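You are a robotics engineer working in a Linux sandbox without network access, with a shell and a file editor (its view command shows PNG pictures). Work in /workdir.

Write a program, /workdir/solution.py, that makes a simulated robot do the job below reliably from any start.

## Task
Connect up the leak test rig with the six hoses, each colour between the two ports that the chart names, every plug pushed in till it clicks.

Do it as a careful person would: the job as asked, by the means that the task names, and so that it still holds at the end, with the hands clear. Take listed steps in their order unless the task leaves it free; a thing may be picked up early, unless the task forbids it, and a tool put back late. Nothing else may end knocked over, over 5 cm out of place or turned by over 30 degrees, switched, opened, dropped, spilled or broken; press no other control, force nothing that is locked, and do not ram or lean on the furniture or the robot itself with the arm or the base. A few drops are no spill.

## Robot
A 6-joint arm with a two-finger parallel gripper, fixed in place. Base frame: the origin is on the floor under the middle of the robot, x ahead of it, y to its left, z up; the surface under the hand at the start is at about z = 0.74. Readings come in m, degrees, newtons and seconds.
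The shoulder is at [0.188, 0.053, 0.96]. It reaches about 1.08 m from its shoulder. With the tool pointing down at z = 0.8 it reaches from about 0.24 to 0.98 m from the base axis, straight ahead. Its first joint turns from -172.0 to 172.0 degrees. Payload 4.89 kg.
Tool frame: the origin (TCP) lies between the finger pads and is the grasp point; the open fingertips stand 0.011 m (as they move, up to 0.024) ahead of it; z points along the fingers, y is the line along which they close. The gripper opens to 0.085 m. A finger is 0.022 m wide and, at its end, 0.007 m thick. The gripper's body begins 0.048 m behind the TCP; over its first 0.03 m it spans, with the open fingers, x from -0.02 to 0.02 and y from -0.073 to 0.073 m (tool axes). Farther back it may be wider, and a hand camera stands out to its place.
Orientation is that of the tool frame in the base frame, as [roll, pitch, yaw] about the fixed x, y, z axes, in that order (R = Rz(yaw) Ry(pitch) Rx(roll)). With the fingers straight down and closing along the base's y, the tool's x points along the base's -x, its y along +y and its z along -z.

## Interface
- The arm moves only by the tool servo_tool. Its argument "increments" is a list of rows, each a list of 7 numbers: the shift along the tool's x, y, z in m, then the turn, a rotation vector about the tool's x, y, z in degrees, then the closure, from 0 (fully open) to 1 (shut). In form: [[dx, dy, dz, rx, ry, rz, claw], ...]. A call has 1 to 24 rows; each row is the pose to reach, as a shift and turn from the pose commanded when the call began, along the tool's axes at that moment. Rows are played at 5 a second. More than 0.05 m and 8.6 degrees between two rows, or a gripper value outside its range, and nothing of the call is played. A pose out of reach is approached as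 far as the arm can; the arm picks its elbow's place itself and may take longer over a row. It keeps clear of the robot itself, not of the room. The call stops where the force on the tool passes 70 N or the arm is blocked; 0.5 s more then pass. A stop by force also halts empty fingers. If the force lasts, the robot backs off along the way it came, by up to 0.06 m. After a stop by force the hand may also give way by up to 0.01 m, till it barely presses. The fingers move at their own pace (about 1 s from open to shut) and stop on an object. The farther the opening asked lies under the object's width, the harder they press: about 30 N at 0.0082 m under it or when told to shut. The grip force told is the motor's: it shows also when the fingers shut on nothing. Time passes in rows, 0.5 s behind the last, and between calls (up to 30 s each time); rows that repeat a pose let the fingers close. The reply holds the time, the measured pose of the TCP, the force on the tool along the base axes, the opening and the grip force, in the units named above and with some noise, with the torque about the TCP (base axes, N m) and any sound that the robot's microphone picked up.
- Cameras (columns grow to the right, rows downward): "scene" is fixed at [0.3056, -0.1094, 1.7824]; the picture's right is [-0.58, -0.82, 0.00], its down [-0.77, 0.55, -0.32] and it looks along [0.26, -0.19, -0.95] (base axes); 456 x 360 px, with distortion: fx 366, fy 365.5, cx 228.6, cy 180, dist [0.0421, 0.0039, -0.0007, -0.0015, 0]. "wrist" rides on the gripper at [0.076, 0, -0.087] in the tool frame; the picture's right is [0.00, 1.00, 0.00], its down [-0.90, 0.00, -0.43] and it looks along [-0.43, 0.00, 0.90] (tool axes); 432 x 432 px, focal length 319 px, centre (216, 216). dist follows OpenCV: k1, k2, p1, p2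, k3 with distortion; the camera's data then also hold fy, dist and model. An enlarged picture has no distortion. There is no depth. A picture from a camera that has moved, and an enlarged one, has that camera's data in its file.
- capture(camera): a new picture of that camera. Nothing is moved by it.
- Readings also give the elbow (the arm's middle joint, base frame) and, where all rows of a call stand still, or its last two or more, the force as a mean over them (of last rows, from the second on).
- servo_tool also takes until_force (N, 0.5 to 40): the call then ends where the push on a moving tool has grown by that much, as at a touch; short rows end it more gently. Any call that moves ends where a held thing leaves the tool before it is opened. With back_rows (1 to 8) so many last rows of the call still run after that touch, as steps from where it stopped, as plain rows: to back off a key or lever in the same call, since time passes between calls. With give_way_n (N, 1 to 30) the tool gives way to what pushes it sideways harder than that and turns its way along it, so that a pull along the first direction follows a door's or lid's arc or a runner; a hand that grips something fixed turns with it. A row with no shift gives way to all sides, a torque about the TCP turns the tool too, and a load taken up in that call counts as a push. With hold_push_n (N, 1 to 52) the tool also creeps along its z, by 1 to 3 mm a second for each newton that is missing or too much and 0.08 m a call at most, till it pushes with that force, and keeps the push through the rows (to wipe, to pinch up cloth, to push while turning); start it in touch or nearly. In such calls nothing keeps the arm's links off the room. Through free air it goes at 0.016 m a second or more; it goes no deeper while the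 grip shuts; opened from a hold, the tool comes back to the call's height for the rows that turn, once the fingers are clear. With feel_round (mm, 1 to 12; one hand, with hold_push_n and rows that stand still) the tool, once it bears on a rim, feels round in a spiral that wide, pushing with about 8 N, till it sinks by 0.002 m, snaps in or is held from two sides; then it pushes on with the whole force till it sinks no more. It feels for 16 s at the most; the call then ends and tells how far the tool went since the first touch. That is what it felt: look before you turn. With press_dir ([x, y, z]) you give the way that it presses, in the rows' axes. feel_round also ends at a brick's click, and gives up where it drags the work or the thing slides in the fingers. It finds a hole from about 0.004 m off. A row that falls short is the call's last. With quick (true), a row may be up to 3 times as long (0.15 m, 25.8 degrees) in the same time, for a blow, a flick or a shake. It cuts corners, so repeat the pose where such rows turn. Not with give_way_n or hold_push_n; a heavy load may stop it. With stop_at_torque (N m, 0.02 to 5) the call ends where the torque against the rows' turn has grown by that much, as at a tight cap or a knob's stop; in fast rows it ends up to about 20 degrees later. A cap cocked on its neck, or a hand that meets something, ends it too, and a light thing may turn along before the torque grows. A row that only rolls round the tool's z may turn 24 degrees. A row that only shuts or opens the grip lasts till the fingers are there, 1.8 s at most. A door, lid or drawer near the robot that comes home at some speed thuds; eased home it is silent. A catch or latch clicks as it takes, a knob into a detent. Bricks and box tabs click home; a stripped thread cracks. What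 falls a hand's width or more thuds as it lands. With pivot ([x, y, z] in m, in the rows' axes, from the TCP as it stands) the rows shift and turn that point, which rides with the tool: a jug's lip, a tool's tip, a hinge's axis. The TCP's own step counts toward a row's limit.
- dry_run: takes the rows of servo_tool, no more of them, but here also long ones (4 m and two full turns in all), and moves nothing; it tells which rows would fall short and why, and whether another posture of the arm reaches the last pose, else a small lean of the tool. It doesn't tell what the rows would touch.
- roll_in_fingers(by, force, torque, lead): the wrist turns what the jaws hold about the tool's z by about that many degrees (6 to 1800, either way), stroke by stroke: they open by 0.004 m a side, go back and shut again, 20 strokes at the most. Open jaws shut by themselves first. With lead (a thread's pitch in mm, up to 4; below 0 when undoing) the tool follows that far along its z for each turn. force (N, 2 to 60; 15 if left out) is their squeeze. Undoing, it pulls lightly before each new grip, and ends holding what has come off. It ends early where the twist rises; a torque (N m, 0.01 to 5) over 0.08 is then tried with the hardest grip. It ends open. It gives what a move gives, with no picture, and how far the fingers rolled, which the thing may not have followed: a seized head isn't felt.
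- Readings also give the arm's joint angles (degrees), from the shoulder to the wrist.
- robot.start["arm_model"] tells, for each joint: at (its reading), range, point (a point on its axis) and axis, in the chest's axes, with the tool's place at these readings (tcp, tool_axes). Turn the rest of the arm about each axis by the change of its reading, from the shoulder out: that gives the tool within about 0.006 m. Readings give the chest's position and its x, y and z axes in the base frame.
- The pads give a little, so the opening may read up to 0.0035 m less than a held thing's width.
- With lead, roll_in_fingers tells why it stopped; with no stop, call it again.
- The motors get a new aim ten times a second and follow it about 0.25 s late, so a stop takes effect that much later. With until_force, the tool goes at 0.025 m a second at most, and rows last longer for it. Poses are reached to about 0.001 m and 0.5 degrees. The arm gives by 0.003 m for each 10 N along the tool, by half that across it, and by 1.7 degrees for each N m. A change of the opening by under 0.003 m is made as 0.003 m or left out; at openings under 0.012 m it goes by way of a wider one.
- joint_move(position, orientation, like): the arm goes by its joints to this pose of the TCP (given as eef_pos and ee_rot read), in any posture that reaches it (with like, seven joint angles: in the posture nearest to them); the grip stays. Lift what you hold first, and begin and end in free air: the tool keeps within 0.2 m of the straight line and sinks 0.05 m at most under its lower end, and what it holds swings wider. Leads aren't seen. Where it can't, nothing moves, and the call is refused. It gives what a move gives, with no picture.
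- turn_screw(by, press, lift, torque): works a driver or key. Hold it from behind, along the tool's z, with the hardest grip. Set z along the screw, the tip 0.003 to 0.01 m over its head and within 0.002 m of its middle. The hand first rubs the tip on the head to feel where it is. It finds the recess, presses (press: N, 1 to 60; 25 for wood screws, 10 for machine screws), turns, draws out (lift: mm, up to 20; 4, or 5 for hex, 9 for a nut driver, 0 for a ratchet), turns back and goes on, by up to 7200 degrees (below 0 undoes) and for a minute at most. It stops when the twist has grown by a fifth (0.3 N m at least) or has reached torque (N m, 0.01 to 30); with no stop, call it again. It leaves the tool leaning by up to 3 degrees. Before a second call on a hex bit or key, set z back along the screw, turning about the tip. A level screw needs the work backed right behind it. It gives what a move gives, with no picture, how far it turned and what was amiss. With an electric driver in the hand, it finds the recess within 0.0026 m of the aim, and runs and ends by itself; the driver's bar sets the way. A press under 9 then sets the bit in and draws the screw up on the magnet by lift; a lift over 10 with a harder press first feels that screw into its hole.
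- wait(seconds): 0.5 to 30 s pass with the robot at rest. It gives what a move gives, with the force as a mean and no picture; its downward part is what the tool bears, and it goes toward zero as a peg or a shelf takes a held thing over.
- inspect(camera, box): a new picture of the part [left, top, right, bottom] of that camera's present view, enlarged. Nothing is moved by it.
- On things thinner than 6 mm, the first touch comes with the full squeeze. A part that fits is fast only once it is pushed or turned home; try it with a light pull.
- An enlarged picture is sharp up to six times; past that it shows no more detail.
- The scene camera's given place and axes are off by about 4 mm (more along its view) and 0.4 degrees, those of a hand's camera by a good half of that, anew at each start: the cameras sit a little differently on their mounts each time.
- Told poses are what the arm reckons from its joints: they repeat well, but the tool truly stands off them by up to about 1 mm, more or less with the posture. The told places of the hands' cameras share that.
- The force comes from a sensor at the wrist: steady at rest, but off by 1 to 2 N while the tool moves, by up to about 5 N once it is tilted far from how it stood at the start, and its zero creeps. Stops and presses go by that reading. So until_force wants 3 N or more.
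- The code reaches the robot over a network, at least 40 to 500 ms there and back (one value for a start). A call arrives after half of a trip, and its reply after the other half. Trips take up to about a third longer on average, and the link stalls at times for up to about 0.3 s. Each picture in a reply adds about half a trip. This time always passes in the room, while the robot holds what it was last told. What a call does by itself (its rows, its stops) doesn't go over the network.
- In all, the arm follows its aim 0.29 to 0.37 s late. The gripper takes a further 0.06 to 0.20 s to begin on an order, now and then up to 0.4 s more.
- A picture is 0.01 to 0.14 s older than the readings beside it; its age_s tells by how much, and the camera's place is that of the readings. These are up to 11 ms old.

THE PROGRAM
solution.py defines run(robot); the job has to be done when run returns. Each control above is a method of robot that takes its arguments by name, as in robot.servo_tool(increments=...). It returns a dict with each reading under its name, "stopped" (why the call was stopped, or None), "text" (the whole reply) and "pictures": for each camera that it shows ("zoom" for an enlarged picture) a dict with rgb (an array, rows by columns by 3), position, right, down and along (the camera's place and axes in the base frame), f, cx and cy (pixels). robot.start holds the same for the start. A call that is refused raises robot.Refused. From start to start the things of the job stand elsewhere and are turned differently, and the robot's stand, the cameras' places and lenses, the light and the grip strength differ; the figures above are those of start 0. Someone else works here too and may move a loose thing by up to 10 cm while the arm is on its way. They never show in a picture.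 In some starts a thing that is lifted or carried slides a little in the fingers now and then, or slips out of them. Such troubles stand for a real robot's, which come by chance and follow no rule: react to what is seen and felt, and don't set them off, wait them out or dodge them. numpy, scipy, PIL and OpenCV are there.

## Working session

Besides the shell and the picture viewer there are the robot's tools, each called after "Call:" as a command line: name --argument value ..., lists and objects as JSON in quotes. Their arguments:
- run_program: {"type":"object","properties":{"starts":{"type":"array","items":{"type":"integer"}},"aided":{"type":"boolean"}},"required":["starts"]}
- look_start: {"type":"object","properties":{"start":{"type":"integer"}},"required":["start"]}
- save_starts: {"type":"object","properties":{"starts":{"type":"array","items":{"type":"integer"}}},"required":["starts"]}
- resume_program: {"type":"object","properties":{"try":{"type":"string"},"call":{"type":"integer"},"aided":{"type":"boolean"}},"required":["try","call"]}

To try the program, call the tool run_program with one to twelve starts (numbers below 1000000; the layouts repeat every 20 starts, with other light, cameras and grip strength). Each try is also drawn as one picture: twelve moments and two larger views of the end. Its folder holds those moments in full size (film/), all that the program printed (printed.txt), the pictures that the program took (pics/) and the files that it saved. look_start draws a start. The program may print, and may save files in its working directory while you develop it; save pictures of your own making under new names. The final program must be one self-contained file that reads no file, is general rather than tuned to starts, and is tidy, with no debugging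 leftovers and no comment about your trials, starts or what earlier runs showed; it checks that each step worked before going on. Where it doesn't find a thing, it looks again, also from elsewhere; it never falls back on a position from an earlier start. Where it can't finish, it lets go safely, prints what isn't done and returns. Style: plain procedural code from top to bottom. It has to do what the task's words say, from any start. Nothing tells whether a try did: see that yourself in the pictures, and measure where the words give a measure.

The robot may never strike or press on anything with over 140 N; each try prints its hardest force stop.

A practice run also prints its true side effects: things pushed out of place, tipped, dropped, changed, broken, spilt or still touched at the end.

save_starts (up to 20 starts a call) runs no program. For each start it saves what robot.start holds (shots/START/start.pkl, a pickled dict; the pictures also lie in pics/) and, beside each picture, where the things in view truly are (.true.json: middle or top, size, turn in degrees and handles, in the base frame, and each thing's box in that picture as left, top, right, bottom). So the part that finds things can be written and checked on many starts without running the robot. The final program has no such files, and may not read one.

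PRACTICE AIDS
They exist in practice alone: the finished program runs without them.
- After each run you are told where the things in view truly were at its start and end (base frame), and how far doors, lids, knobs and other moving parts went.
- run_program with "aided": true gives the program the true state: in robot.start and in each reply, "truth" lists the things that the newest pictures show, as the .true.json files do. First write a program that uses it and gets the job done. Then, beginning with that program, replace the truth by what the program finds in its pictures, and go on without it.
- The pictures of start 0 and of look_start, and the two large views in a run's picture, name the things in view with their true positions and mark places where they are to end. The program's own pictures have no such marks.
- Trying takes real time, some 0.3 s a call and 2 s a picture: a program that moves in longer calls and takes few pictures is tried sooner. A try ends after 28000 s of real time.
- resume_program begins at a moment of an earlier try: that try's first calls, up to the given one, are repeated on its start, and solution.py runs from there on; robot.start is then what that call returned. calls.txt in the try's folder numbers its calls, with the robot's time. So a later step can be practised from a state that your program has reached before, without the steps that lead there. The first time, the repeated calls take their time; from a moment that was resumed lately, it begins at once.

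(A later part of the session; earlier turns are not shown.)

```bash
cd /workdir/dev; cat src/f_work.py
```

```text
# ---------------------------------------------------------------- gripping

CLEAR_Z = TABLE_Z + 0.2


def holding(S):
    return 0.012 < S["reply"]["opening"] < 0.0175


def above(target, height):
    p, R = target
    return p - R[:, 2] * 0.03 + UP * height, R


def close_on(S, target):
    """Go down to the grip gently and shut the fingers. False if they met something on the way."""
    p, R = target
    if not move(S, above(target, 0.0), until_force=6):
        return False
    move(S, (p - R[:, 2] * 0.018, R), rest=0, until_force=5)
    move(S, target, step=0.002, until_force=4)
    note(S, "down", (p - pose(S)[0]) @ R * 1000)  #dbg
    if np.linalg.norm(pose(S)[0] - p) > 0.005:
        return False
    set_fingers(S, 0.0)
    note(S, "shut", S["reply"]["opening"], S["reply"]["grip_force"])  #dbg
    return True


def in_hand(S, plug):
    """The plug's place in the tool frame, once the fingers have centred it."""
    p, R = pose(S)
    at, axis = R.T @ (plug["at"] - p), R.T @ plug_axis(plug)
    return {"colour": plug["colour"], "at": at * [1, 0, 1], "axis": unit(axis * [1, 0, 1]), "roll": plug["roll"],
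            "hooked": plug["pitch"] > 3}


def measure_plug(pictures, plug):
    """Fit the plug to near pictures, first trying the heights along the line in which it was spotted."""
    views = [(pic, weigh(pic, plug["colour"])) for pic in pictures]
    sight = plug["eye"] - plug["at"]
    guesses = [dict(plug, at=plug["at"] + sight / sight[2] * rise) for rise in np.arange(0, 0.045, 0.005)]
    plug = max(guesses, key=lambda guess: sum(plug_support(*view, guess) for view in views))
    return fit_plug(views, plug, [heading(plug["yaw"]), heading(plug["yaw"] + 90), UP], ["yaw", "pitch", "roll"])


def best_grip(S, pictures, plug):
    grips = plug_grips(S, pictures, plug) if plug["least"] > 0.3 else []
    note(S, "grip cost", grips[0][0] if grips else None)  #dbg
    return next((target for cost, target in grips if cost < 0.45 and reaches(S, target)), None)


def pick(S, plug):
    """Measure the plug from near by and take it. Gives its place in the hand, or None."""
    pictures = []
    p, R = aim(S, plug["at"], S["yaw"], 18, 0.27, 10)
    left = heading(S["yaw"] + 90)
    p = p + left * min(0.05, overhang(S, (p - left * 0.08, R)))
    for side in (0.08, -0.08):
        move(S, (p + left * side, R))
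        pictures.append(sort_pixels(S, look(S, plug["at"], 0.12)))
    plug = measure_plug(pictures, plug)
    keep(S, "close", pictures=pictures, plugs=[plug])  #dbg
    note(S, "close", plug)  #dbg
    target = best_grip(S, pictures, plug)
    S["opening"] = GRIP_OPENING
    if target is None or not move(S, above(target, 0.12), above(target, 0.05)):
        return None
    pictures.append(sort_pixels(S, look(S, plug["at"], 0.1)))
    plug = measure_plug(pictures, plug)
    keep(S, "above", pictures=pictures, plugs=[plug])  #dbg
    note(S, "above", plug)  #dbg
    target = best_grip(S, pictures, plug)
    return in_hand(S, plug) if target and close_on(S, target) and holding(S) else None


def let_go(S):
    if S["opening"] == 0:
        set_fingers(S, max(GRIP_OPENING, S["reply"]["opening"] + 0.008))
    p, R = pose(S)
    q = p - R[:, 2] * 0.04 if p[2] < CLEAR_Z else p
    move(S, (q, R), (np.r_[q[:2], max(q[2], CLEAR_Z)] - heading(S["yaw"]) * 0.03, R))


def put_down(S):
    """Lay whatever the fingers hold on the table, away from the rig, and rise."""
    if S["opening"] == 0 and S["reply"]["opening"] > 0.003:
        along, out = rig_place(S, pose(S)[0])
        if out < 0.11 and beyond_ends(S, along) < 0.11:
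            shift(S, -heading(S["yaw"]) * (0.11 - out), until_force=15)
        shift(S, UP * min(0.0, TABLE_Z + 0.05 - pose(S)[0][2]), until_force=6)
        shift(S, UP * min(0.0, TABLE_Z + 0.029 - pose(S)[0][2]), step=0.002, until_force=4)
    let_go(S)


# ---------------------------------------------------------------- carrying and pushing in

HANG_HEIGHT = 0.32
GIVE = 0.00046
SEAT_DEPTH = 0.0123


def tool_for(held, point, yaw):
    """The tool pose that holds the plug level and heading yaw, with its middle at the point."""
    top = unit(np.cross(held["axis"], [0, 1, 0]))
    local = np.array([held["axis"], np.cross(top, held["axis"]), top])
    R = np.column_stack([heading(yaw), heading(yaw + 90), UP]) @ local
    return point - R @ held["at"], R


def held_plug(S, held):
    p, R = pose(S)
    axis = R @ held["axis"]
    return {"colour": held["colour"], "at": p + R @ held["at"], "yaw": yaw_of(axis),
            "pitch": np.degrees(np.arcsin(axis[2])), "roll": held["roll"]}


def hold_at(S, held, along, out, height):
    return tool_for(held, rig_point(S, along, out, TABLE_Z + height), S["yaw"])


def lift(S):
    return move(S, above(pose(S), 0.0), above(pose(S), 0.04), until_force=7) and holding(S)


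def unhook(S, held, side):
    """Tip a hanging hose to the side that it curves to, so that a plug which rides on its other leg drops off."""
    p, R = level = hold_at(S, held, S["length"] / 2, 0.2, HANG_HEIGHT)
    tipped = p, Rotation.from_rotvec(heading(S["yaw"]) * side * 65, degrees=True).as_matrix() @ R
    note(S, "UNHOOK")  #dbg
    return move(S, level, step=0.02) and (not reaches(S, tipped) or move(S, tipped, rest=4) and move(S, level, rest=4))


def hang(S, held, side, landing):
    """Lift the whole hose clear by the held plug, and lower it at the landing until its other plug lies there."""
    along, out = rig_place(S, held_plug(S, held)["at"])
    return (lift(S) and move(S, hold_at(S, held, along, max(out, 0.14), HANG_HEIGHT), until_force=7)
            and (not held["hooked"] or unhook(S, held, side))
            and move(S, hold_at(S, held, *landing, HANG_HEIGHT), step=0.02, rest=3)
            and move(S, hold_at(S, held, *landing, 0.1), step=0.015))


def carry(S, table, held, side):
    """Bring the held plug before its port, laying the hose out first if its other plug is loose. Gives the port."""
    colour = held["colour"]
    if len(open_ports(S, colour)) == 2:
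        port, landing = plan_landing(S, table, colour, side)
        S["landings"].append((colour, landing))
        note(S, "LAND", port, np.round(landing, 2))  #dbg
        arrived = hang(S, held, side, landing) and move(S, hold_at(S, held, port_along(S, port), 0.07, 0.09), step=0.015)
    else:
        port = open_ports(S, colour)[0]
        arrived = lift(S) and move(S, hold_at(S, held, port_along(S, port), 0.07, 0.1), until_force=7)
    return port if arrived and holding(S) else None


def check_hand(S, held, hole, touched):
    """See from before the port how the plug sits in the fingers and where the hole is. Gives both."""
    ahead, side = heading(S["yaw"]), heading(S["yaw"] + 90)
    move(S, tool_for(held, hole - ahead * (TIP + 0.02), S["yaw"]), rest=2, until_force=8)
    guess = held_plug(S, held)
    pic = look(S, guess["at"] + ahead * 0.015, 0.07)
    pic["kinds"] = pixel_kinds(S, pic)

    def penalty(plug):
        sunk = 0.0 if touched else (plug["at"][2] - guess["at"][2]) / 0.001
        return 0.003 * sunk ** 2 + 0.0001 * (plug["pitch"] - guess["pitch"]) ** 2

    shifts = [side, UP] if touched else [side, UP, ahead, unit(guess["at"] - pic["at"])]
    plug = fit_plug([(pic, weigh(pic, held["colour"]))], guess, shifts, ["pitch", "roll"], penalty)
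    rings = [on_plane(pic, centre, hole, ahead) for centre, _ in find_rings(pic)]
    keep(S, "hand2" if touched else "hand", pictures=[pic], plugs=[plug], guess=guess, hole=hole)  #dbg
    note(S, "hand %.2f" % plug["score"], (plug["at"] - guess["at"]) @ np.column_stack([ahead, side, UP]) * 1000, plug["pitch"] - guess["pitch"], plug["roll"])  #dbg
    note(S, "rings", *[(ring - hole) @ np.column_stack([side, UP]) * 1000 for ring in rings])  #dbg
    body = pic["kinds"][plug_picture(pic, plug) == PARTS.index(BODY) + 1]
    seen = plug["score"] > 0.2 and COLOURS[np.bincount(body, minlength=len(KINDS))[:BRASS].argmax()] == held["colour"]
    p, R = pose(S)
    held = dict(held, at=R.T @ (plug["at"] - p), axis=R.T @ plug_axis(plug), roll=plug["roll"], seen=seen)
    return held, next((ring for ring in rings if np.linalg.norm(ring - hole) < 0.004), hole)


def pushback(S):
    return (S["idle"] - S["reply"]["wrist_force"]) @ heading(S["yaw"])


def line_up(S, held, point):
    """Hold the tip just before the point, and note the force that the wrist reads there."""
    target = tool_for(held, point - heading(S["yaw"]) * (TIP + 0.005), S["yaw"])
    move(S, target, until_force=6)
    move(S, target, rest=2)
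    S["idle"], S["heard"] = np.array(S["reply"]["wrist_force"]), ""


def press(S, limit):
    """Step toward the panel until the plug snaps in or pushes back with the limit."""
    for _ in range(18):
        if "snap" in S["heard"] or pushback(S) > limit or not shift(S, heading(S["yaw"]) * 0.002, rest=2):
            break
    return "snap" in S["heard"]


def ease_to(S, force):
    shift(S, heading(S["yaw"]) * GIVE * (force - pushback(S)), step=0.003, rest=2)


def tip_depth(S, held, hole):
    return (held_plug(S, held)["at"] - hole) @ heading(S["yaw"]) + TIP


def rock_in(S, hole):
    """Try a plug that binds in its port at slightly different angles."""
    ease_to(S, 4)
    p, R = pose(S)
    side = heading(S["yaw"] + 90)
    for turn in (3 * side, -3 * side, 3 * UP, -3 * UP, 6 * side, -6 * side):
        Q = Rotation.from_rotvec(turn, degrees=True).as_matrix()
        move(S, (hole + Q @ (p - hole), Q @ R), rest=2)
        note(S, "ROCK", turn.round())  #dbg
        if press(S, 21):
            return True
        ease_to(S, 4)
    return False


def holds_fast(S, held, hole):
    """Try the plug with a light pull."""
    for _ in range(6):
        if pushback(S) < -2.5:
            break
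        shift(S, -heading(S["yaw"]) * 0.0008, rest=2)
    note(S, "pull 0 %.1f depth %.1f" % (pushback(S), tip_depth(S, held, hole) * 1000))  #dbg
    fast = tip_depth(S, held, hole) > SEAT_DEPTH - 0.003 and "pop" not in S["heard"]
    ease_to(S, 0)
    return fast


def drive_home(S, held, hole):
    """Push until the snap, feeling for the hole if the tip meets the rim."""
    if not press(S, 11) and tip_depth(S, held, hole) < 0.003:
        ease_to(S, 3)
        shift(S, np.zeros(3), hold_push_n=12, feel_round=4, press_dir=(pose(S)[1].T @ heading(S["yaw"])).tolist())
        note(S, "felt depth %.1f" % (tip_depth(S, held, hole) * 1000), S["reply"].get("the tool went since the first touch"))  #dbg
    snapped = tip_depth(S, held, hole) > 0.003 and (press(S, 23) or rock_in(S, hole))
    note(S, "push depth %.1f" % (tip_depth(S, held, hole) * 1000), pushback(S), S["reply"]["wrist_force"] - S["idle"], S["reply"]["torque"])  #dbg
    ease_to(S, 2)
    return snapped and holds_fast(S, held, hole)


def push_in(S, held, port):
    """Touch the panel to learn how far the tip stands out, line the plug up by sight and push it home."""
    ahead, hole = heading(S["yaw"]), S["ports"][port]
    for _ in range(3):
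        held, hole = check_hand(S, held, hole, False)
        if not (held["seen"] and holding(S)):
            return False
        line_up(S, held, hole + UP * 0.007)
        press(S, 2.5)
        note(S, "touch depth %.1f" % (tip_depth(S, held, hole) * 1000), pushback(S))  #dbg
        held["at"] = held["at"] - pose(S)[1].T @ ahead * tip_depth(S, held, hole)
        shift(S, -ahead * 0.008)
        held, hole = check_hand(S, held, hole, True)
        line_up(S, held, hole)
        if drive_home(S, held, hole):
            return True
        shift(S, -ahead * (tip_depth(S, held, hole) + 0.012), step=0.005)
    return False


def connect(S, table, held, side):
    port = carry(S, table, held, side)
    if port is not None and push_in(S, held, port):
        S["seated"][port] = held["colour"]
        let_go(S)
    else:
        note(S, "FAILED")  #dbg
        put_down(S)


def park(S, table, plug, held, side):
    landing = plan_parking(S, table, plug, side)
    note(S, "PARK", np.round(landing, 2))  #dbg
    hang(S, held, side, landing)
    put_down(S)


# ---------------------------------------------------------------- freeing a plug that can't be gripped

def draw_out(S, port, plug):
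    """Take a plug out of its port. Gives its place in the hand, or None."""
    target = grip_pose(plug, 15, 0.004)
    S["opening"] = GRIP_OPENING
    if not (move(S, above(target, 0.12), above(target, 0.03)) and close_on(S, target) and holding(S)):
        let_go(S)
        return None
    held = in_hand(S, plug)
    if not shift(S, -heading(S["yaw"]) * 0.03, step=0.003, until_force=25):
        let_go(S)
        return None
    del S["seated"][port]
    return held


def lay_again(S, table, colour):
    """Draw a hose's only connected plug, and lay the hose out anew so that its other plug lands elsewhere."""
    port = next(port for port in S["chart"][colour] if port in S["seated"])
    held = draw_out(S, port, seated_plug(S, port, colour))
    if held:
        connect(S, table, dict(held, hooked=True), 1 if port == first_port(S, colour, 1) else -1)


def hose_grips(S, pictures, colour, plug):
    """(cost, tool pose) for the stretches where the hose lies on the table, best near the plug."""
    points = rig_point(S, ALONG, OUT, TABLE_Z + 0.004)
    kinds = np.array([kinds_at(pic, points) for pic in pictures])
    own = (kinds == KINDS.index(colour)).sum(0)
    points = points[(own > 0.6 * (kinds != UNSEEN).sum(0)) & (OUT > 0.04)]
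    grips = []
    for point in points[::max(1, len(points) // 80)]:
        near = points[np.linalg.norm(points - point, axis=1) < 0.012]
        spread, axes = np.linalg.eigh(np.cov(near[:, :2].T)) if len(near) > 25 else (np.ones(2), None)
        if spread[0] < 0.0025 ** 2 and spread[1] > 0.005 ** 2:
            yaw = S["yaw"] + (yaw_of(axes[:, 1]) - S["yaw"] + 90) % 180 - 90
            target = grip_pose({"at": near.mean(0), "yaw": yaw, "pitch": 0.0}, 0, 0.0)
            distance = np.linalg.norm(point - plug["at"]) if plug else 0.06
            if not hits_rig(S, target):
                grips.append((crowding(pictures, target, 0.006) + abs(distance - 0.06) + 2 * overreach(point)
                              + 0.3 * misses_at(S["drags"], colour, point), target))
    return sorted(grips, key=lambda grip: grip[0])


def drag_hose(S, pictures, table, colour, plug):
    """Take the hose itself and draw it to where its plug has more room."""
    target = next((target for _, target in hose_grips(S, pictures, colour, plug)[:12] if reaches(S, target)), None)
    if target is None:
        return
    grip = np.array(rig_place(S, target[0]))
    tail = np.array(rig_place(S, plug["at"])) if plug else grip - [0, 0.06]
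    anchors = [(port_along(S, port), 0.0) for port in S["chart"][colour] if port in S["seated"]]
    options = []
    for length in (0.06, 0.1, 0.14):
        for turn in range(-100, 101, 25):
            goal = grip + length * heading(yaw_of(grip - tail) + turn)[:2]
            end = goal + unit(tail - goal) * np.linalg.norm(tail - grip)
            stray = max(0.08 - min(end[1], goal[1]), goal[1] - 0.32, beyond_ends(S, goal[0]) - 0.15,
                        0.2 * overreach(rig_point(S, *end, TABLE_Z)),
                        *(np.linalg.norm(goal - anchor) - 0.22 for anchor in anchors))
            cost = clutter(table, colour, *end) + 0.3 * length + 0.0005 * abs(turn) + 10 * stray
            options.append((cost, tuple(goal)))
    goal = rig_point(S, *min(options)[1], target[0][2])
    note(S, "DRAG", grip, np.round(min(options)[1], 3))  #dbg
    S["drags"].append((colour, target[0]))
    S["opening"] = GRIP_OPENING
    if move(S, above(target, 0.12), above(target, 0.02)) and close_on(S, target) and S["reply"]["opening"] > 0.002:
        move(S, above(target, 0.01), above((goal, target[1]), 0.01), until_force=6)
    put_down(S)


def free_plug(S, pictures, table, colour, plugs):
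    """Drag the hose, and every other time lay it out anew if one end is connected."""
    tries = sum(job["kind"] == "free" and job["colour"] == colour for job in S["jobs"])
    if len(open_ports(S, colour)) == 1 and tries % 2:
        note(S, "RELAY")  #dbg
        lay_again(S, table, colour)
    else:
        drag_hose(S, pictures, table, colour, plugs[tries % len(plugs)] if plugs else None)


# ---------------------------------------------------------------- the whole job

MOST_JOBS = 70


def do_job(S):
    """Survey the table and do the one job that helps most."""
    pictures, plugs = survey(S, work_order(S)[0])
    table = table_map(S, pictures)
    job = choose(S, pictures, table, plugs)
    colour, plug = job["colour"], job["plug"]
    note(S, "CHOSE", job["kind"], colour)  #dbg
    held = pick(S, plug) if plug else None
    if job["kind"] == "free":
        free_plug(S, pictures, table, colour, plugs[colour])
    elif not held:
        note(S, "MISSED")  #dbg
        S["misses"].append((colour, plug["at"]))
        put_down(S)
    elif job["kind"] == "park":
        park(S, table, plug, held, curve_side(S, plug, plugs[colour]))
    else:
        connect(S, table, held, curve_side(S, plug, plugs[colour]))
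    S["jobs"].append(dict(job, changed=bool(held) or not plug))
    if S["jobs"][-1]["changed"]:
        S["misses"] = []


def see_seat(S, port, colour):
    """The plug as it is seen in its port, from a second side if need be. None if it isn't there."""
    seat, ahead = seated_plug(S, port, colour), heading(S["yaw"])
    S["opening"] = FULL_OPENING
    for turn, slant in ((0, 25), (35, 35), (-35, 35)):
        move(S, aim(S, seat["at"], S["yaw"] + turn, slant, 0.26, slant - 15))
        pic = look(S, seat["at"], 0.08)
        pic["kinds"] = pixel_kinds(S, pic)
        view = (pic, weigh(pic, colour))
        guess = max((dict(seat, at=seat["at"] - ahead * gap) for gap in np.arange(0, 0.015, 0.002)),
                    key=lambda guess: plug_support(*view, guess))
        plug = fit_plug([view], guess, [ahead, heading(S["yaw"] + 90)], ["yaw", "roll"], steps=(1, 0.5))
        keep(S, "seat", pictures=[pic], plugs=[plug])  #dbg
        note(S, "seat", port, plug["score"], (seat["at"] - plug["at"]) @ ahead * 1000)  #dbg
        if plug["score"] > 0.4:
            return plug
    return None


def check_seats(S):
    """Look at every connected plug, push in anew those that stand out and strike off those that are gone."""
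    sound = True
    for port, colour in sorted(S["seated"].items()):
        plug = see_seat(S, port, colour)
        if plug is None:
            del S["seated"][port]
            sound = False
        elif rig_place(S, plug["at"])[1] > SHOULDER + 0.004:
            note(S, "RESEAT", port)  #dbg
            held = draw_out(S, port, plug)
            if held and push_in(S, held, port):
                S["seated"][port] = colour
                let_go(S)
            elif held:
                put_down(S)
            sound = False
    return sound


def connect_all(S):
    """Gives what is left undone, in words, or None."""
    if not (measure_rig(S) or measure_rig(S)):
        return "no hose is connected, as the rig's ports were not found"
    S["chart"] = read_chart(S)
    if not S["chart"]:
        return "no hose is connected, as the chart could not be read"
    S["side"] = 1 if rig_place(S, np.zeros(3))[0] < S["length"] / 2 else -1
    for _ in range(4):
        while work_order(S) and len(S["jobs"]) < MOST_JOBS:
            do_job(S)
        if check_seats(S):
            return f"hoses not fully connected: {', '.join(work_order(S))}" if work_order(S) else None
    return f"not every plug is seen to be fully home; hoses with a loose end: {', '.join(work_order(S)) or 'none'}"


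def run(robot):
    camera = robot.start["pictures"]["wrist"]
    S = {"robot": robot, "reply": robot.start, "opening": FULL_OPENING, "mount": np.zeros(6), "heard": "",
         "seated": {}, "jobs": [], "misses": [], "drags": [], "landings": []}
    (p, R), (position, axes) = pose(S), told_camera(camera)
    S["camera"] = dict(camera, at=R.T @ (position - p), axes=R.T @ axes)
    try:
        undone = connect_all(S)
    except robot.Refused as refusal:
        undone = f"a move was refused ({refusal}) with {len(S['seated'])} of {PORT_COUNT} plugs connected"
        put_down(S)
    print(f"Not done: {undone}." if undone else "All six hoses are connected as the chart says.")
    keep(S, "survey", pictures=overview(S, 0.09, 0.12), plugs=[])  #dbg
    print(len(S["jobs"]), "".join(j["kind"][0] if j["changed"] else "-" for j in S["jobs"]))  #dbg
```

```bash
cd /workdir/dev; cat src/b_rig.py src/c_chart.py src/z_dbg.py
```

```text
# ---------------------------------------------------------------- the rig and its ports

def find_rings(pic):
    """Pixel centres and widths of the brass rings with a hole in them."""
    hsv = cv2.cvtColor(pic["rgb"].astype(np.float32) / 255, cv2.COLOR_RGB2HSV)
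    found = []
    for level in (0.42, 0.5, 0.35, 0.58):
        mask = (hsv[..., 0] > 22) & (hsv[..., 0] < 56) & (hsv[..., 1] > level) & (hsv[..., 2] > 0.08)
        outlines, tree = cv2.findContours(mask.astype(np.uint8), cv2.RETR_CCOMP, cv2.CHAIN_APPROX_NONE)
        for k, outline in enumerate(outlines):
            if tree[0, k, 3] >= 0 or tree[0, k, 2] < 0 or len(outline) < 24:
                continue
            centre, (minor, major), _ = cv2.fitEllipse(outline)
            hole = max((o for o, t in zip(outlines, tree[0]) if t[3] == k), key=cv2.contourArea)
            area = np.pi / 4 * minor * major
            if (minor > 0.4 * major and 0.9 < cv2.contourArea(outline) / area < 1.1
                    and 0.12 < cv2.contourArea(hole) / area < 0.6
                    and np.linalg.norm(hole[:, 0].mean(0) - centre) < 0.12 * major
                    and all(np.linalg.norm(np.subtract(centre, c)) > 0.5 * major for c, _ in found)):
                found.append((np.array(centre), major + 1))
    return found


def ring_places(pic):
    """(place, pixel) of each ring that has the size of a port at a port's height."""
    places = []
    for centre, width in find_rings(pic):
        point = on_plane(pic, centre, UP * (TABLE_Z + PORT_HEIGHT))
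        depth = (point - pic["at"]) @ pic["axes"][:, 2]
        if depth > 0 and 0.75 < width * depth / pic["f"] / (2 * RING_RADIUS) < 1.3:
            places.append((point, centre))
    return places


def fit_row(points):
    """The largest set of points on one line, from left to right, and the heading that faces it."""
    points, best = np.array(points), []
    for i, a in enumerate(points):
        for b in points[:i]:
            if np.linalg.norm(a - b) > 0.03:
                near = points[np.abs((points - a) @ np.cross(UP, unit(a - b))) < 0.007]
                best = near if len(near) > len(best) else best
    if len(best) < 3:
        return [], None
    normal = np.cross(UP, np.linalg.svd(best - best.mean(0))[2][0])
    yaw = yaw_of(normal * np.sign(normal @ best[0]))
    return best[np.argsort(best @ heading(yaw - 90))], yaw


def hose_bearing(S):
    """The heading from the base to the thin coloured things that the scene camera shows on the table."""
    pic = calibrated(S["robot"].capture(camera="scene")["pictures"]["scene"], np.zeros(6))
    logs = np.log(cv2.GaussianBlur(pic["rgb"].astype(np.float32), (0, 0), 0.8) + 10)
    tints = logs - logs.mean(2, keepdims=True)
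    stripes = np.linalg.norm(tints - cv2.GaussianBlur(tints, (0, 0), 5), axis=2)
    points = on_plane(pic, np.argwhere(stripes > np.percentile(stripes, 98))[:, ::-1], UP * TABLE_Z)
    points = points[np.abs(np.linalg.norm(points[:, :2], axis=1) - 0.7) < 0.25]
    return yaw_of(np.median(points, 0) if len(points) else pose(S)[0])


def find_row(S):
    """Sweep the table behind the hoses for the row of ports, then follow it to both ends."""
    for azimuth in hose_bearing(S) + np.array([0, 12, -12, 24, -24, 36, -36]):
        move(S, (heading(azimuth) * 0.5 + UP * (TABLE_Z + 0.26), tool_axes(azimuth, 25)))
        row, yaw = fit_row([q for q, _ in ring_places(look(S, heading(azimuth) * 0.8 + UP * TABLE_Z, 0.36))])
        for k in range(8 if len(row) else 0):
            end = row[0] + heading(yaw + 90) * 0.05 if k % 2 == 0 else row[-1] + heading(yaw - 90) * 0.05
            move(S, aim(S, end if k < 6 else row.mean(0), yaw, 50, 0.3, 30))
            new = [q for q, _ in ring_places(look(S)) if np.linalg.norm(row - q, axis=1).min() > 0.02]
            row, yaw = fit_row([*row, *new])
            if len(row) == PORT_COUNT:
                return row, yaw
    return None, None


def adjust(S, row, yaw, pictures):
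    """Fit the camera's mount and the row of ports together to all sightings of the rings."""
    middle = row.mean(0)
    spacing = (row - middle) @ heading(yaw - 90)
    sightings = [(pic, np.linalg.norm(row - q, axis=1).argmin(), pixel) for pic in pictures
                 for q, pixel in ring_places(pic) if np.linalg.norm(row - q, axis=1).min() < 0.016]

    def ports(x):
        return middle + heading(yaw) * x[6] + UP * x[7] + np.outer(spacing + x[9:], heading(yaw - 90 + 100 * x[8]))

    def misses(x):
        errors = [(project(calibrated(pic, x[:6]), ports(x)[k]) - pixel) * 1000 / pic["f"] for pic, k, pixel in sightings]
        return np.r_[np.ravel(errors), x[:3] / 0.003, x[3:6] / 0.005, x[9:] / 0.02]

    fit = least_squares(misses, np.zeros(9 + len(row)), loss="soft_l1", x_scale=0.001)
    S.update(mount=fit.x[:6], ports=ports(fit.x), yaw=yaw + 100 * fit.x[8])
    S["length"] = rig_place(S, S["ports"][-1])[0]
    note(S, "adjust", len(sightings), np.sqrt(np.mean(fit.fun ** 2)), fit.x[:6] * 1000, S["ports"][0], S["yaw"], S["length"])  #dbg
    return len(sightings) > 2 * PORT_COUNT and np.median(np.abs(fit.fun)) < 1.5


def measure_rig(S):
    row, yaw = find_row(S)
    if row is None:
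        return False
    pictures = []
    for share in (0.22, 0.78):
        target = row[0] + (row[-1] - row[0]) * share
        for turn, slant, lean, roll in ((-30, 55, 35, 0), (0, 52, 15, -25), (0, 58, 40, 25), (30, 55, 25, 0)):
            move(S, aim(S, target, yaw + turn, slant, 0.27, lean, roll))
            pictures += [look(S, target + heading(yaw + 90) * side, 0.18) for side in (0.07, -0.07)]
    keep(S, "cal", pictures=pictures, row=row, yaw=yaw)  #dbg
    return adjust(S, row, yaw, pictures)


# ---------------------------------------------------------------- reading the chart

CHART_LEAN = np.radians(17)


def flatten(pic, middle, right, down, width, height, step):
    """A rectangle about the middle, as seen square on."""
    x, y = np.meshgrid(np.arange(-width / 2, width / 2, step), np.arange(-height / 2, height / 2, step))
    pixels = project(pic, middle + x[..., None] * right + y[..., None] * down).astype(np.float32)
    return cv2.remap(pic["rgb"], pixels, None, cv2.INTER_LINEAR).astype(np.float32)


def letters(patch):
    """The letter-sized dark marks within the largest stretch of white paper."""
    grey = cv2.GaussianBlur(patch.mean(2), (0, 0), 0.7)
    ink, paper = np.percentile(grey, (2, 75))
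    white = (grey > 0.2 * ink + 0.8 * paper).astype(np.uint8)
    sheet = max(cv2.findContours(white, cv2.RETR_EXTERNAL, cv2.CHAIN_APPROX_SIMPLE)[0], key=cv2.contourArea)
    inside = cv2.erode(cv2.fillConvexPoly(np.zeros_like(white), cv2.convexHull(sheet), 1), disc(1))
    dark = inside * (grey < 0.45 * ink + 0.55 * paper)
    _, marks, stats, _ = cv2.connectedComponentsWithStats(dark)
    top, height = stats[:, cv2.CC_STAT_TOP] / len(dark), stats[:, cv2.CC_STAT_HEIGHT] / len(dark)
    return dark * ((height > 0.14) & (height < 0.8) & (top > 0.03) & (top + height < 0.97))[marks]


def word(marks, height=24):
    """The marks cut to their bounds and scaled to one height."""
    x, y, w, h = cv2.boundingRect(np.ascontiguousarray(marks))
    if not w:
        return np.zeros((height, height), np.float32)
    return cv2.resize(marks[y:y + h, x:x + w].astype(np.float32), (max(1, w * height // h), height))


def likeness(one, other):
    """How alike two lines of text are, up to 1: as a whole, and in their last letters."""
    def match(a, b, width):
        a, b = (cv2.GaussianBlur(cv2.resize(line, (width, len(line))), (0, 0), 1.8).ravel() for line in (a, b))
        a, b = a - a.mean(), b - b.mean()
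        return a @ b / (np.linalg.norm(a) * np.linalg.norm(b) + 1e-9)

    stretch = abs(np.log(one.shape[1] / other.shape[1]))
    return 0.6 * match(one, other, 160) + 0.4 * match(one[:, -24:], other[:, -24:], 24) - stretch


def port_names(S, turn):
    """Each port's name as a line of text: its module's name, then the word above the port."""
    names, step = [], 0.0004
    places = rig_place(S, S["ports"])[0]
    for module in np.split(places, np.flatnonzero(np.diff(places) > 0.048) + 1):
        middle, width = rig_point(S, module.mean(), 0.0, S["ports"][0, 2] + 0.026), np.ptp(module) + 0.048
        move(S, aim(S, middle, S["yaw"] + turn, 58, 0.27, 42))
        pic = look(S, middle, width + 0.025)
        keep(S, "label", pictures=[pic])  #dbg
        marks = letters(flatten(pic, middle, heading(S["yaw"] - 90), -UP, width, 0.032, step))
        third = len(marks) // 3
        split = third + marks[third:2 * third].sum(1).argmin()
        for place in module - module.mean() + width / 2:
            own = marks[split:, int((place - 0.019) / step):int((place + 0.019) / step)]
            names.append(np.hstack([word(marks[:split]), np.zeros((24, 11), np.float32), word(own)]))
    return names


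def colour_patches(S, page):
    """The box of each colour's patch on the page. Also notes the paper's white."""
    inked = ((page / np.percentile(page.reshape(-1, 3), 70, axis=0)).min(2) < 0.55).astype(np.uint8)
    boxes = []
    for outline in cv2.findContours(inked, cv2.RETR_LIST, cv2.CHAIN_APPROX_SIMPLE)[0]:
        x, y, w, h = cv2.boundingRect(outline)
        if h > 15 and 2.5 < w / h < 6 and cv2.contourArea(outline) > 0.8 * w * h and w < x < len(page[0]) - 2 * w:
            boxes.append((x, y, w, h))
    if not boxes:
        return {}
    beside = np.vstack([page[y:y + h, x - w:x].reshape(-1, 3) for x, y, w, h in boxes])
    S["white"] = np.median(beside[beside.sum(1) >= np.median(beside.sum(1))], 0)
    patches = {}
    for x, y, w, h in boxes:
        colour = np.median(page[y:y + h, x:x + w][inked[y:y + h, x:x + w] > 0], 0) / S["white"]
        patches[KINDS[BLACK if colour.max() < 0.35 else hue_kinds(colour[None, None])[0, 0]]] = (x, y, w, h)
    return patches


def chart_entries(S, middle):
    """The lines of text left and right of each colour's patch, in the order of COLOURS. None if one isn't seen."""
    pic = look(S, middle, 0.56)
    keep(S, "chart", pictures=[pic])  #dbg
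    right, down = heading(S["yaw"] - 90), -heading(S["yaw"]) * np.sin(CHART_LEAN) - UP * np.cos(CHART_LEAN)
    patches = colour_patches(S, flatten(pic, middle, right, down, 0.6, 0.45, 0.001))
    if sorted(patches) != sorted(COLOURS):
        return None
    entries = []
    for colour in COLOURS:
        x, y, w, h = np.array(patches[colour]) * 0.001
        for side in (-1, 1):
            centre = middle + right * (x + w / 2 + side * (1.4 * w + 0.002) - 0.3) + down * (y + h / 2 - 0.225)
            pic = look(S, centre, 2.2 * w)
            keep(S, "entry", pictures=[pic])  #dbg
            entries.append(word(letters(flatten(pic, centre, right, down, 1.8 * w, 1.3 * h, 0.0005))))
    return entries


def read_chart(S):
    """The two ports of each colour, found by matching the chart's lettering with that on the rig. None if unclear."""
    for aside, distance, turn in ((0.0, 0.52, 0), (0.0, 0.6, 12), (-0.1, 0.56, -12), (0.1, 0.56, 0)):
        middle = rig_point(S, S["length"] / 2 + aside, -0.2, TABLE_Z + 0.25)
        move(S, aim(S, middle, S["yaw"], 72, distance, 57))
        entries = chart_entries(S, middle)
        if entries is None:
            continue
        names = port_names(S, turn)
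        scores = np.array([[likeness(entry, name) for name in names] for entry in entries])
        rows, ports = linear_sum_assignment(-scores)
        note(S, "names", ports, scores[rows, ports], np.sort(scores, 1)[:, -2], S["white"])  #dbg
        if np.sum(scores[rows, ports] < 0.5) <= 1:
            return {colour: tuple(sorted(pair)) for colour, pair in zip(COLOURS, ports.reshape(-1, 2).tolist())}
    return None


import pickle, time
np.set_printoptions(precision=4, suppress=True, linewidth=250)
COUNT = [0]
def note(S, *a):
    def f(x):
        if isinstance(x, dict) and "colour" in x and "ports" in S:
            return "%s %.2f/%.2f s%.3f d%.3f z%.4f yaw%.0f pitch%.1f roll%.0f" % (x["colour"], x["score"], x["least"], *rig_place(S, x["at"]), x["at"][2], wrap(x["yaw"] - S["yaw"]), x["pitch"], x["roll"])
        if isinstance(x, float): return "%.3f" % x
        if isinstance(x, np.ndarray): return str(x.round(3))
        return str(x)
    with open("log.txt", "a") as o: o.write("%6.1f " % S["reply"]["time_s"] + " ".join(f(x) for x in a) + "\n")
def keep(S, tag, **k):
    COUNT[0] += 1
    k["pictures"] = [dict(p, rgb=cv2.imencode(".jpg", p["rgb"], [1, 97])[1], kinds=cv2.imencode(".png", p["kinds"])[1] if "kinds" in p else None) for p in k.get("pictures", [])]
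    with open("keep.pkl", "ab") as o:
        pickle.dump(dict(k, tag=tag, n=COUNT[0], S={a: b for a, b in S.items() if a not in ("robot", "reply", "camera")}, reply={a: b for a, b in S["reply"].items() if a != "pictures"}), o)
    note(S, "   keep", COUNT[0], tag)
```

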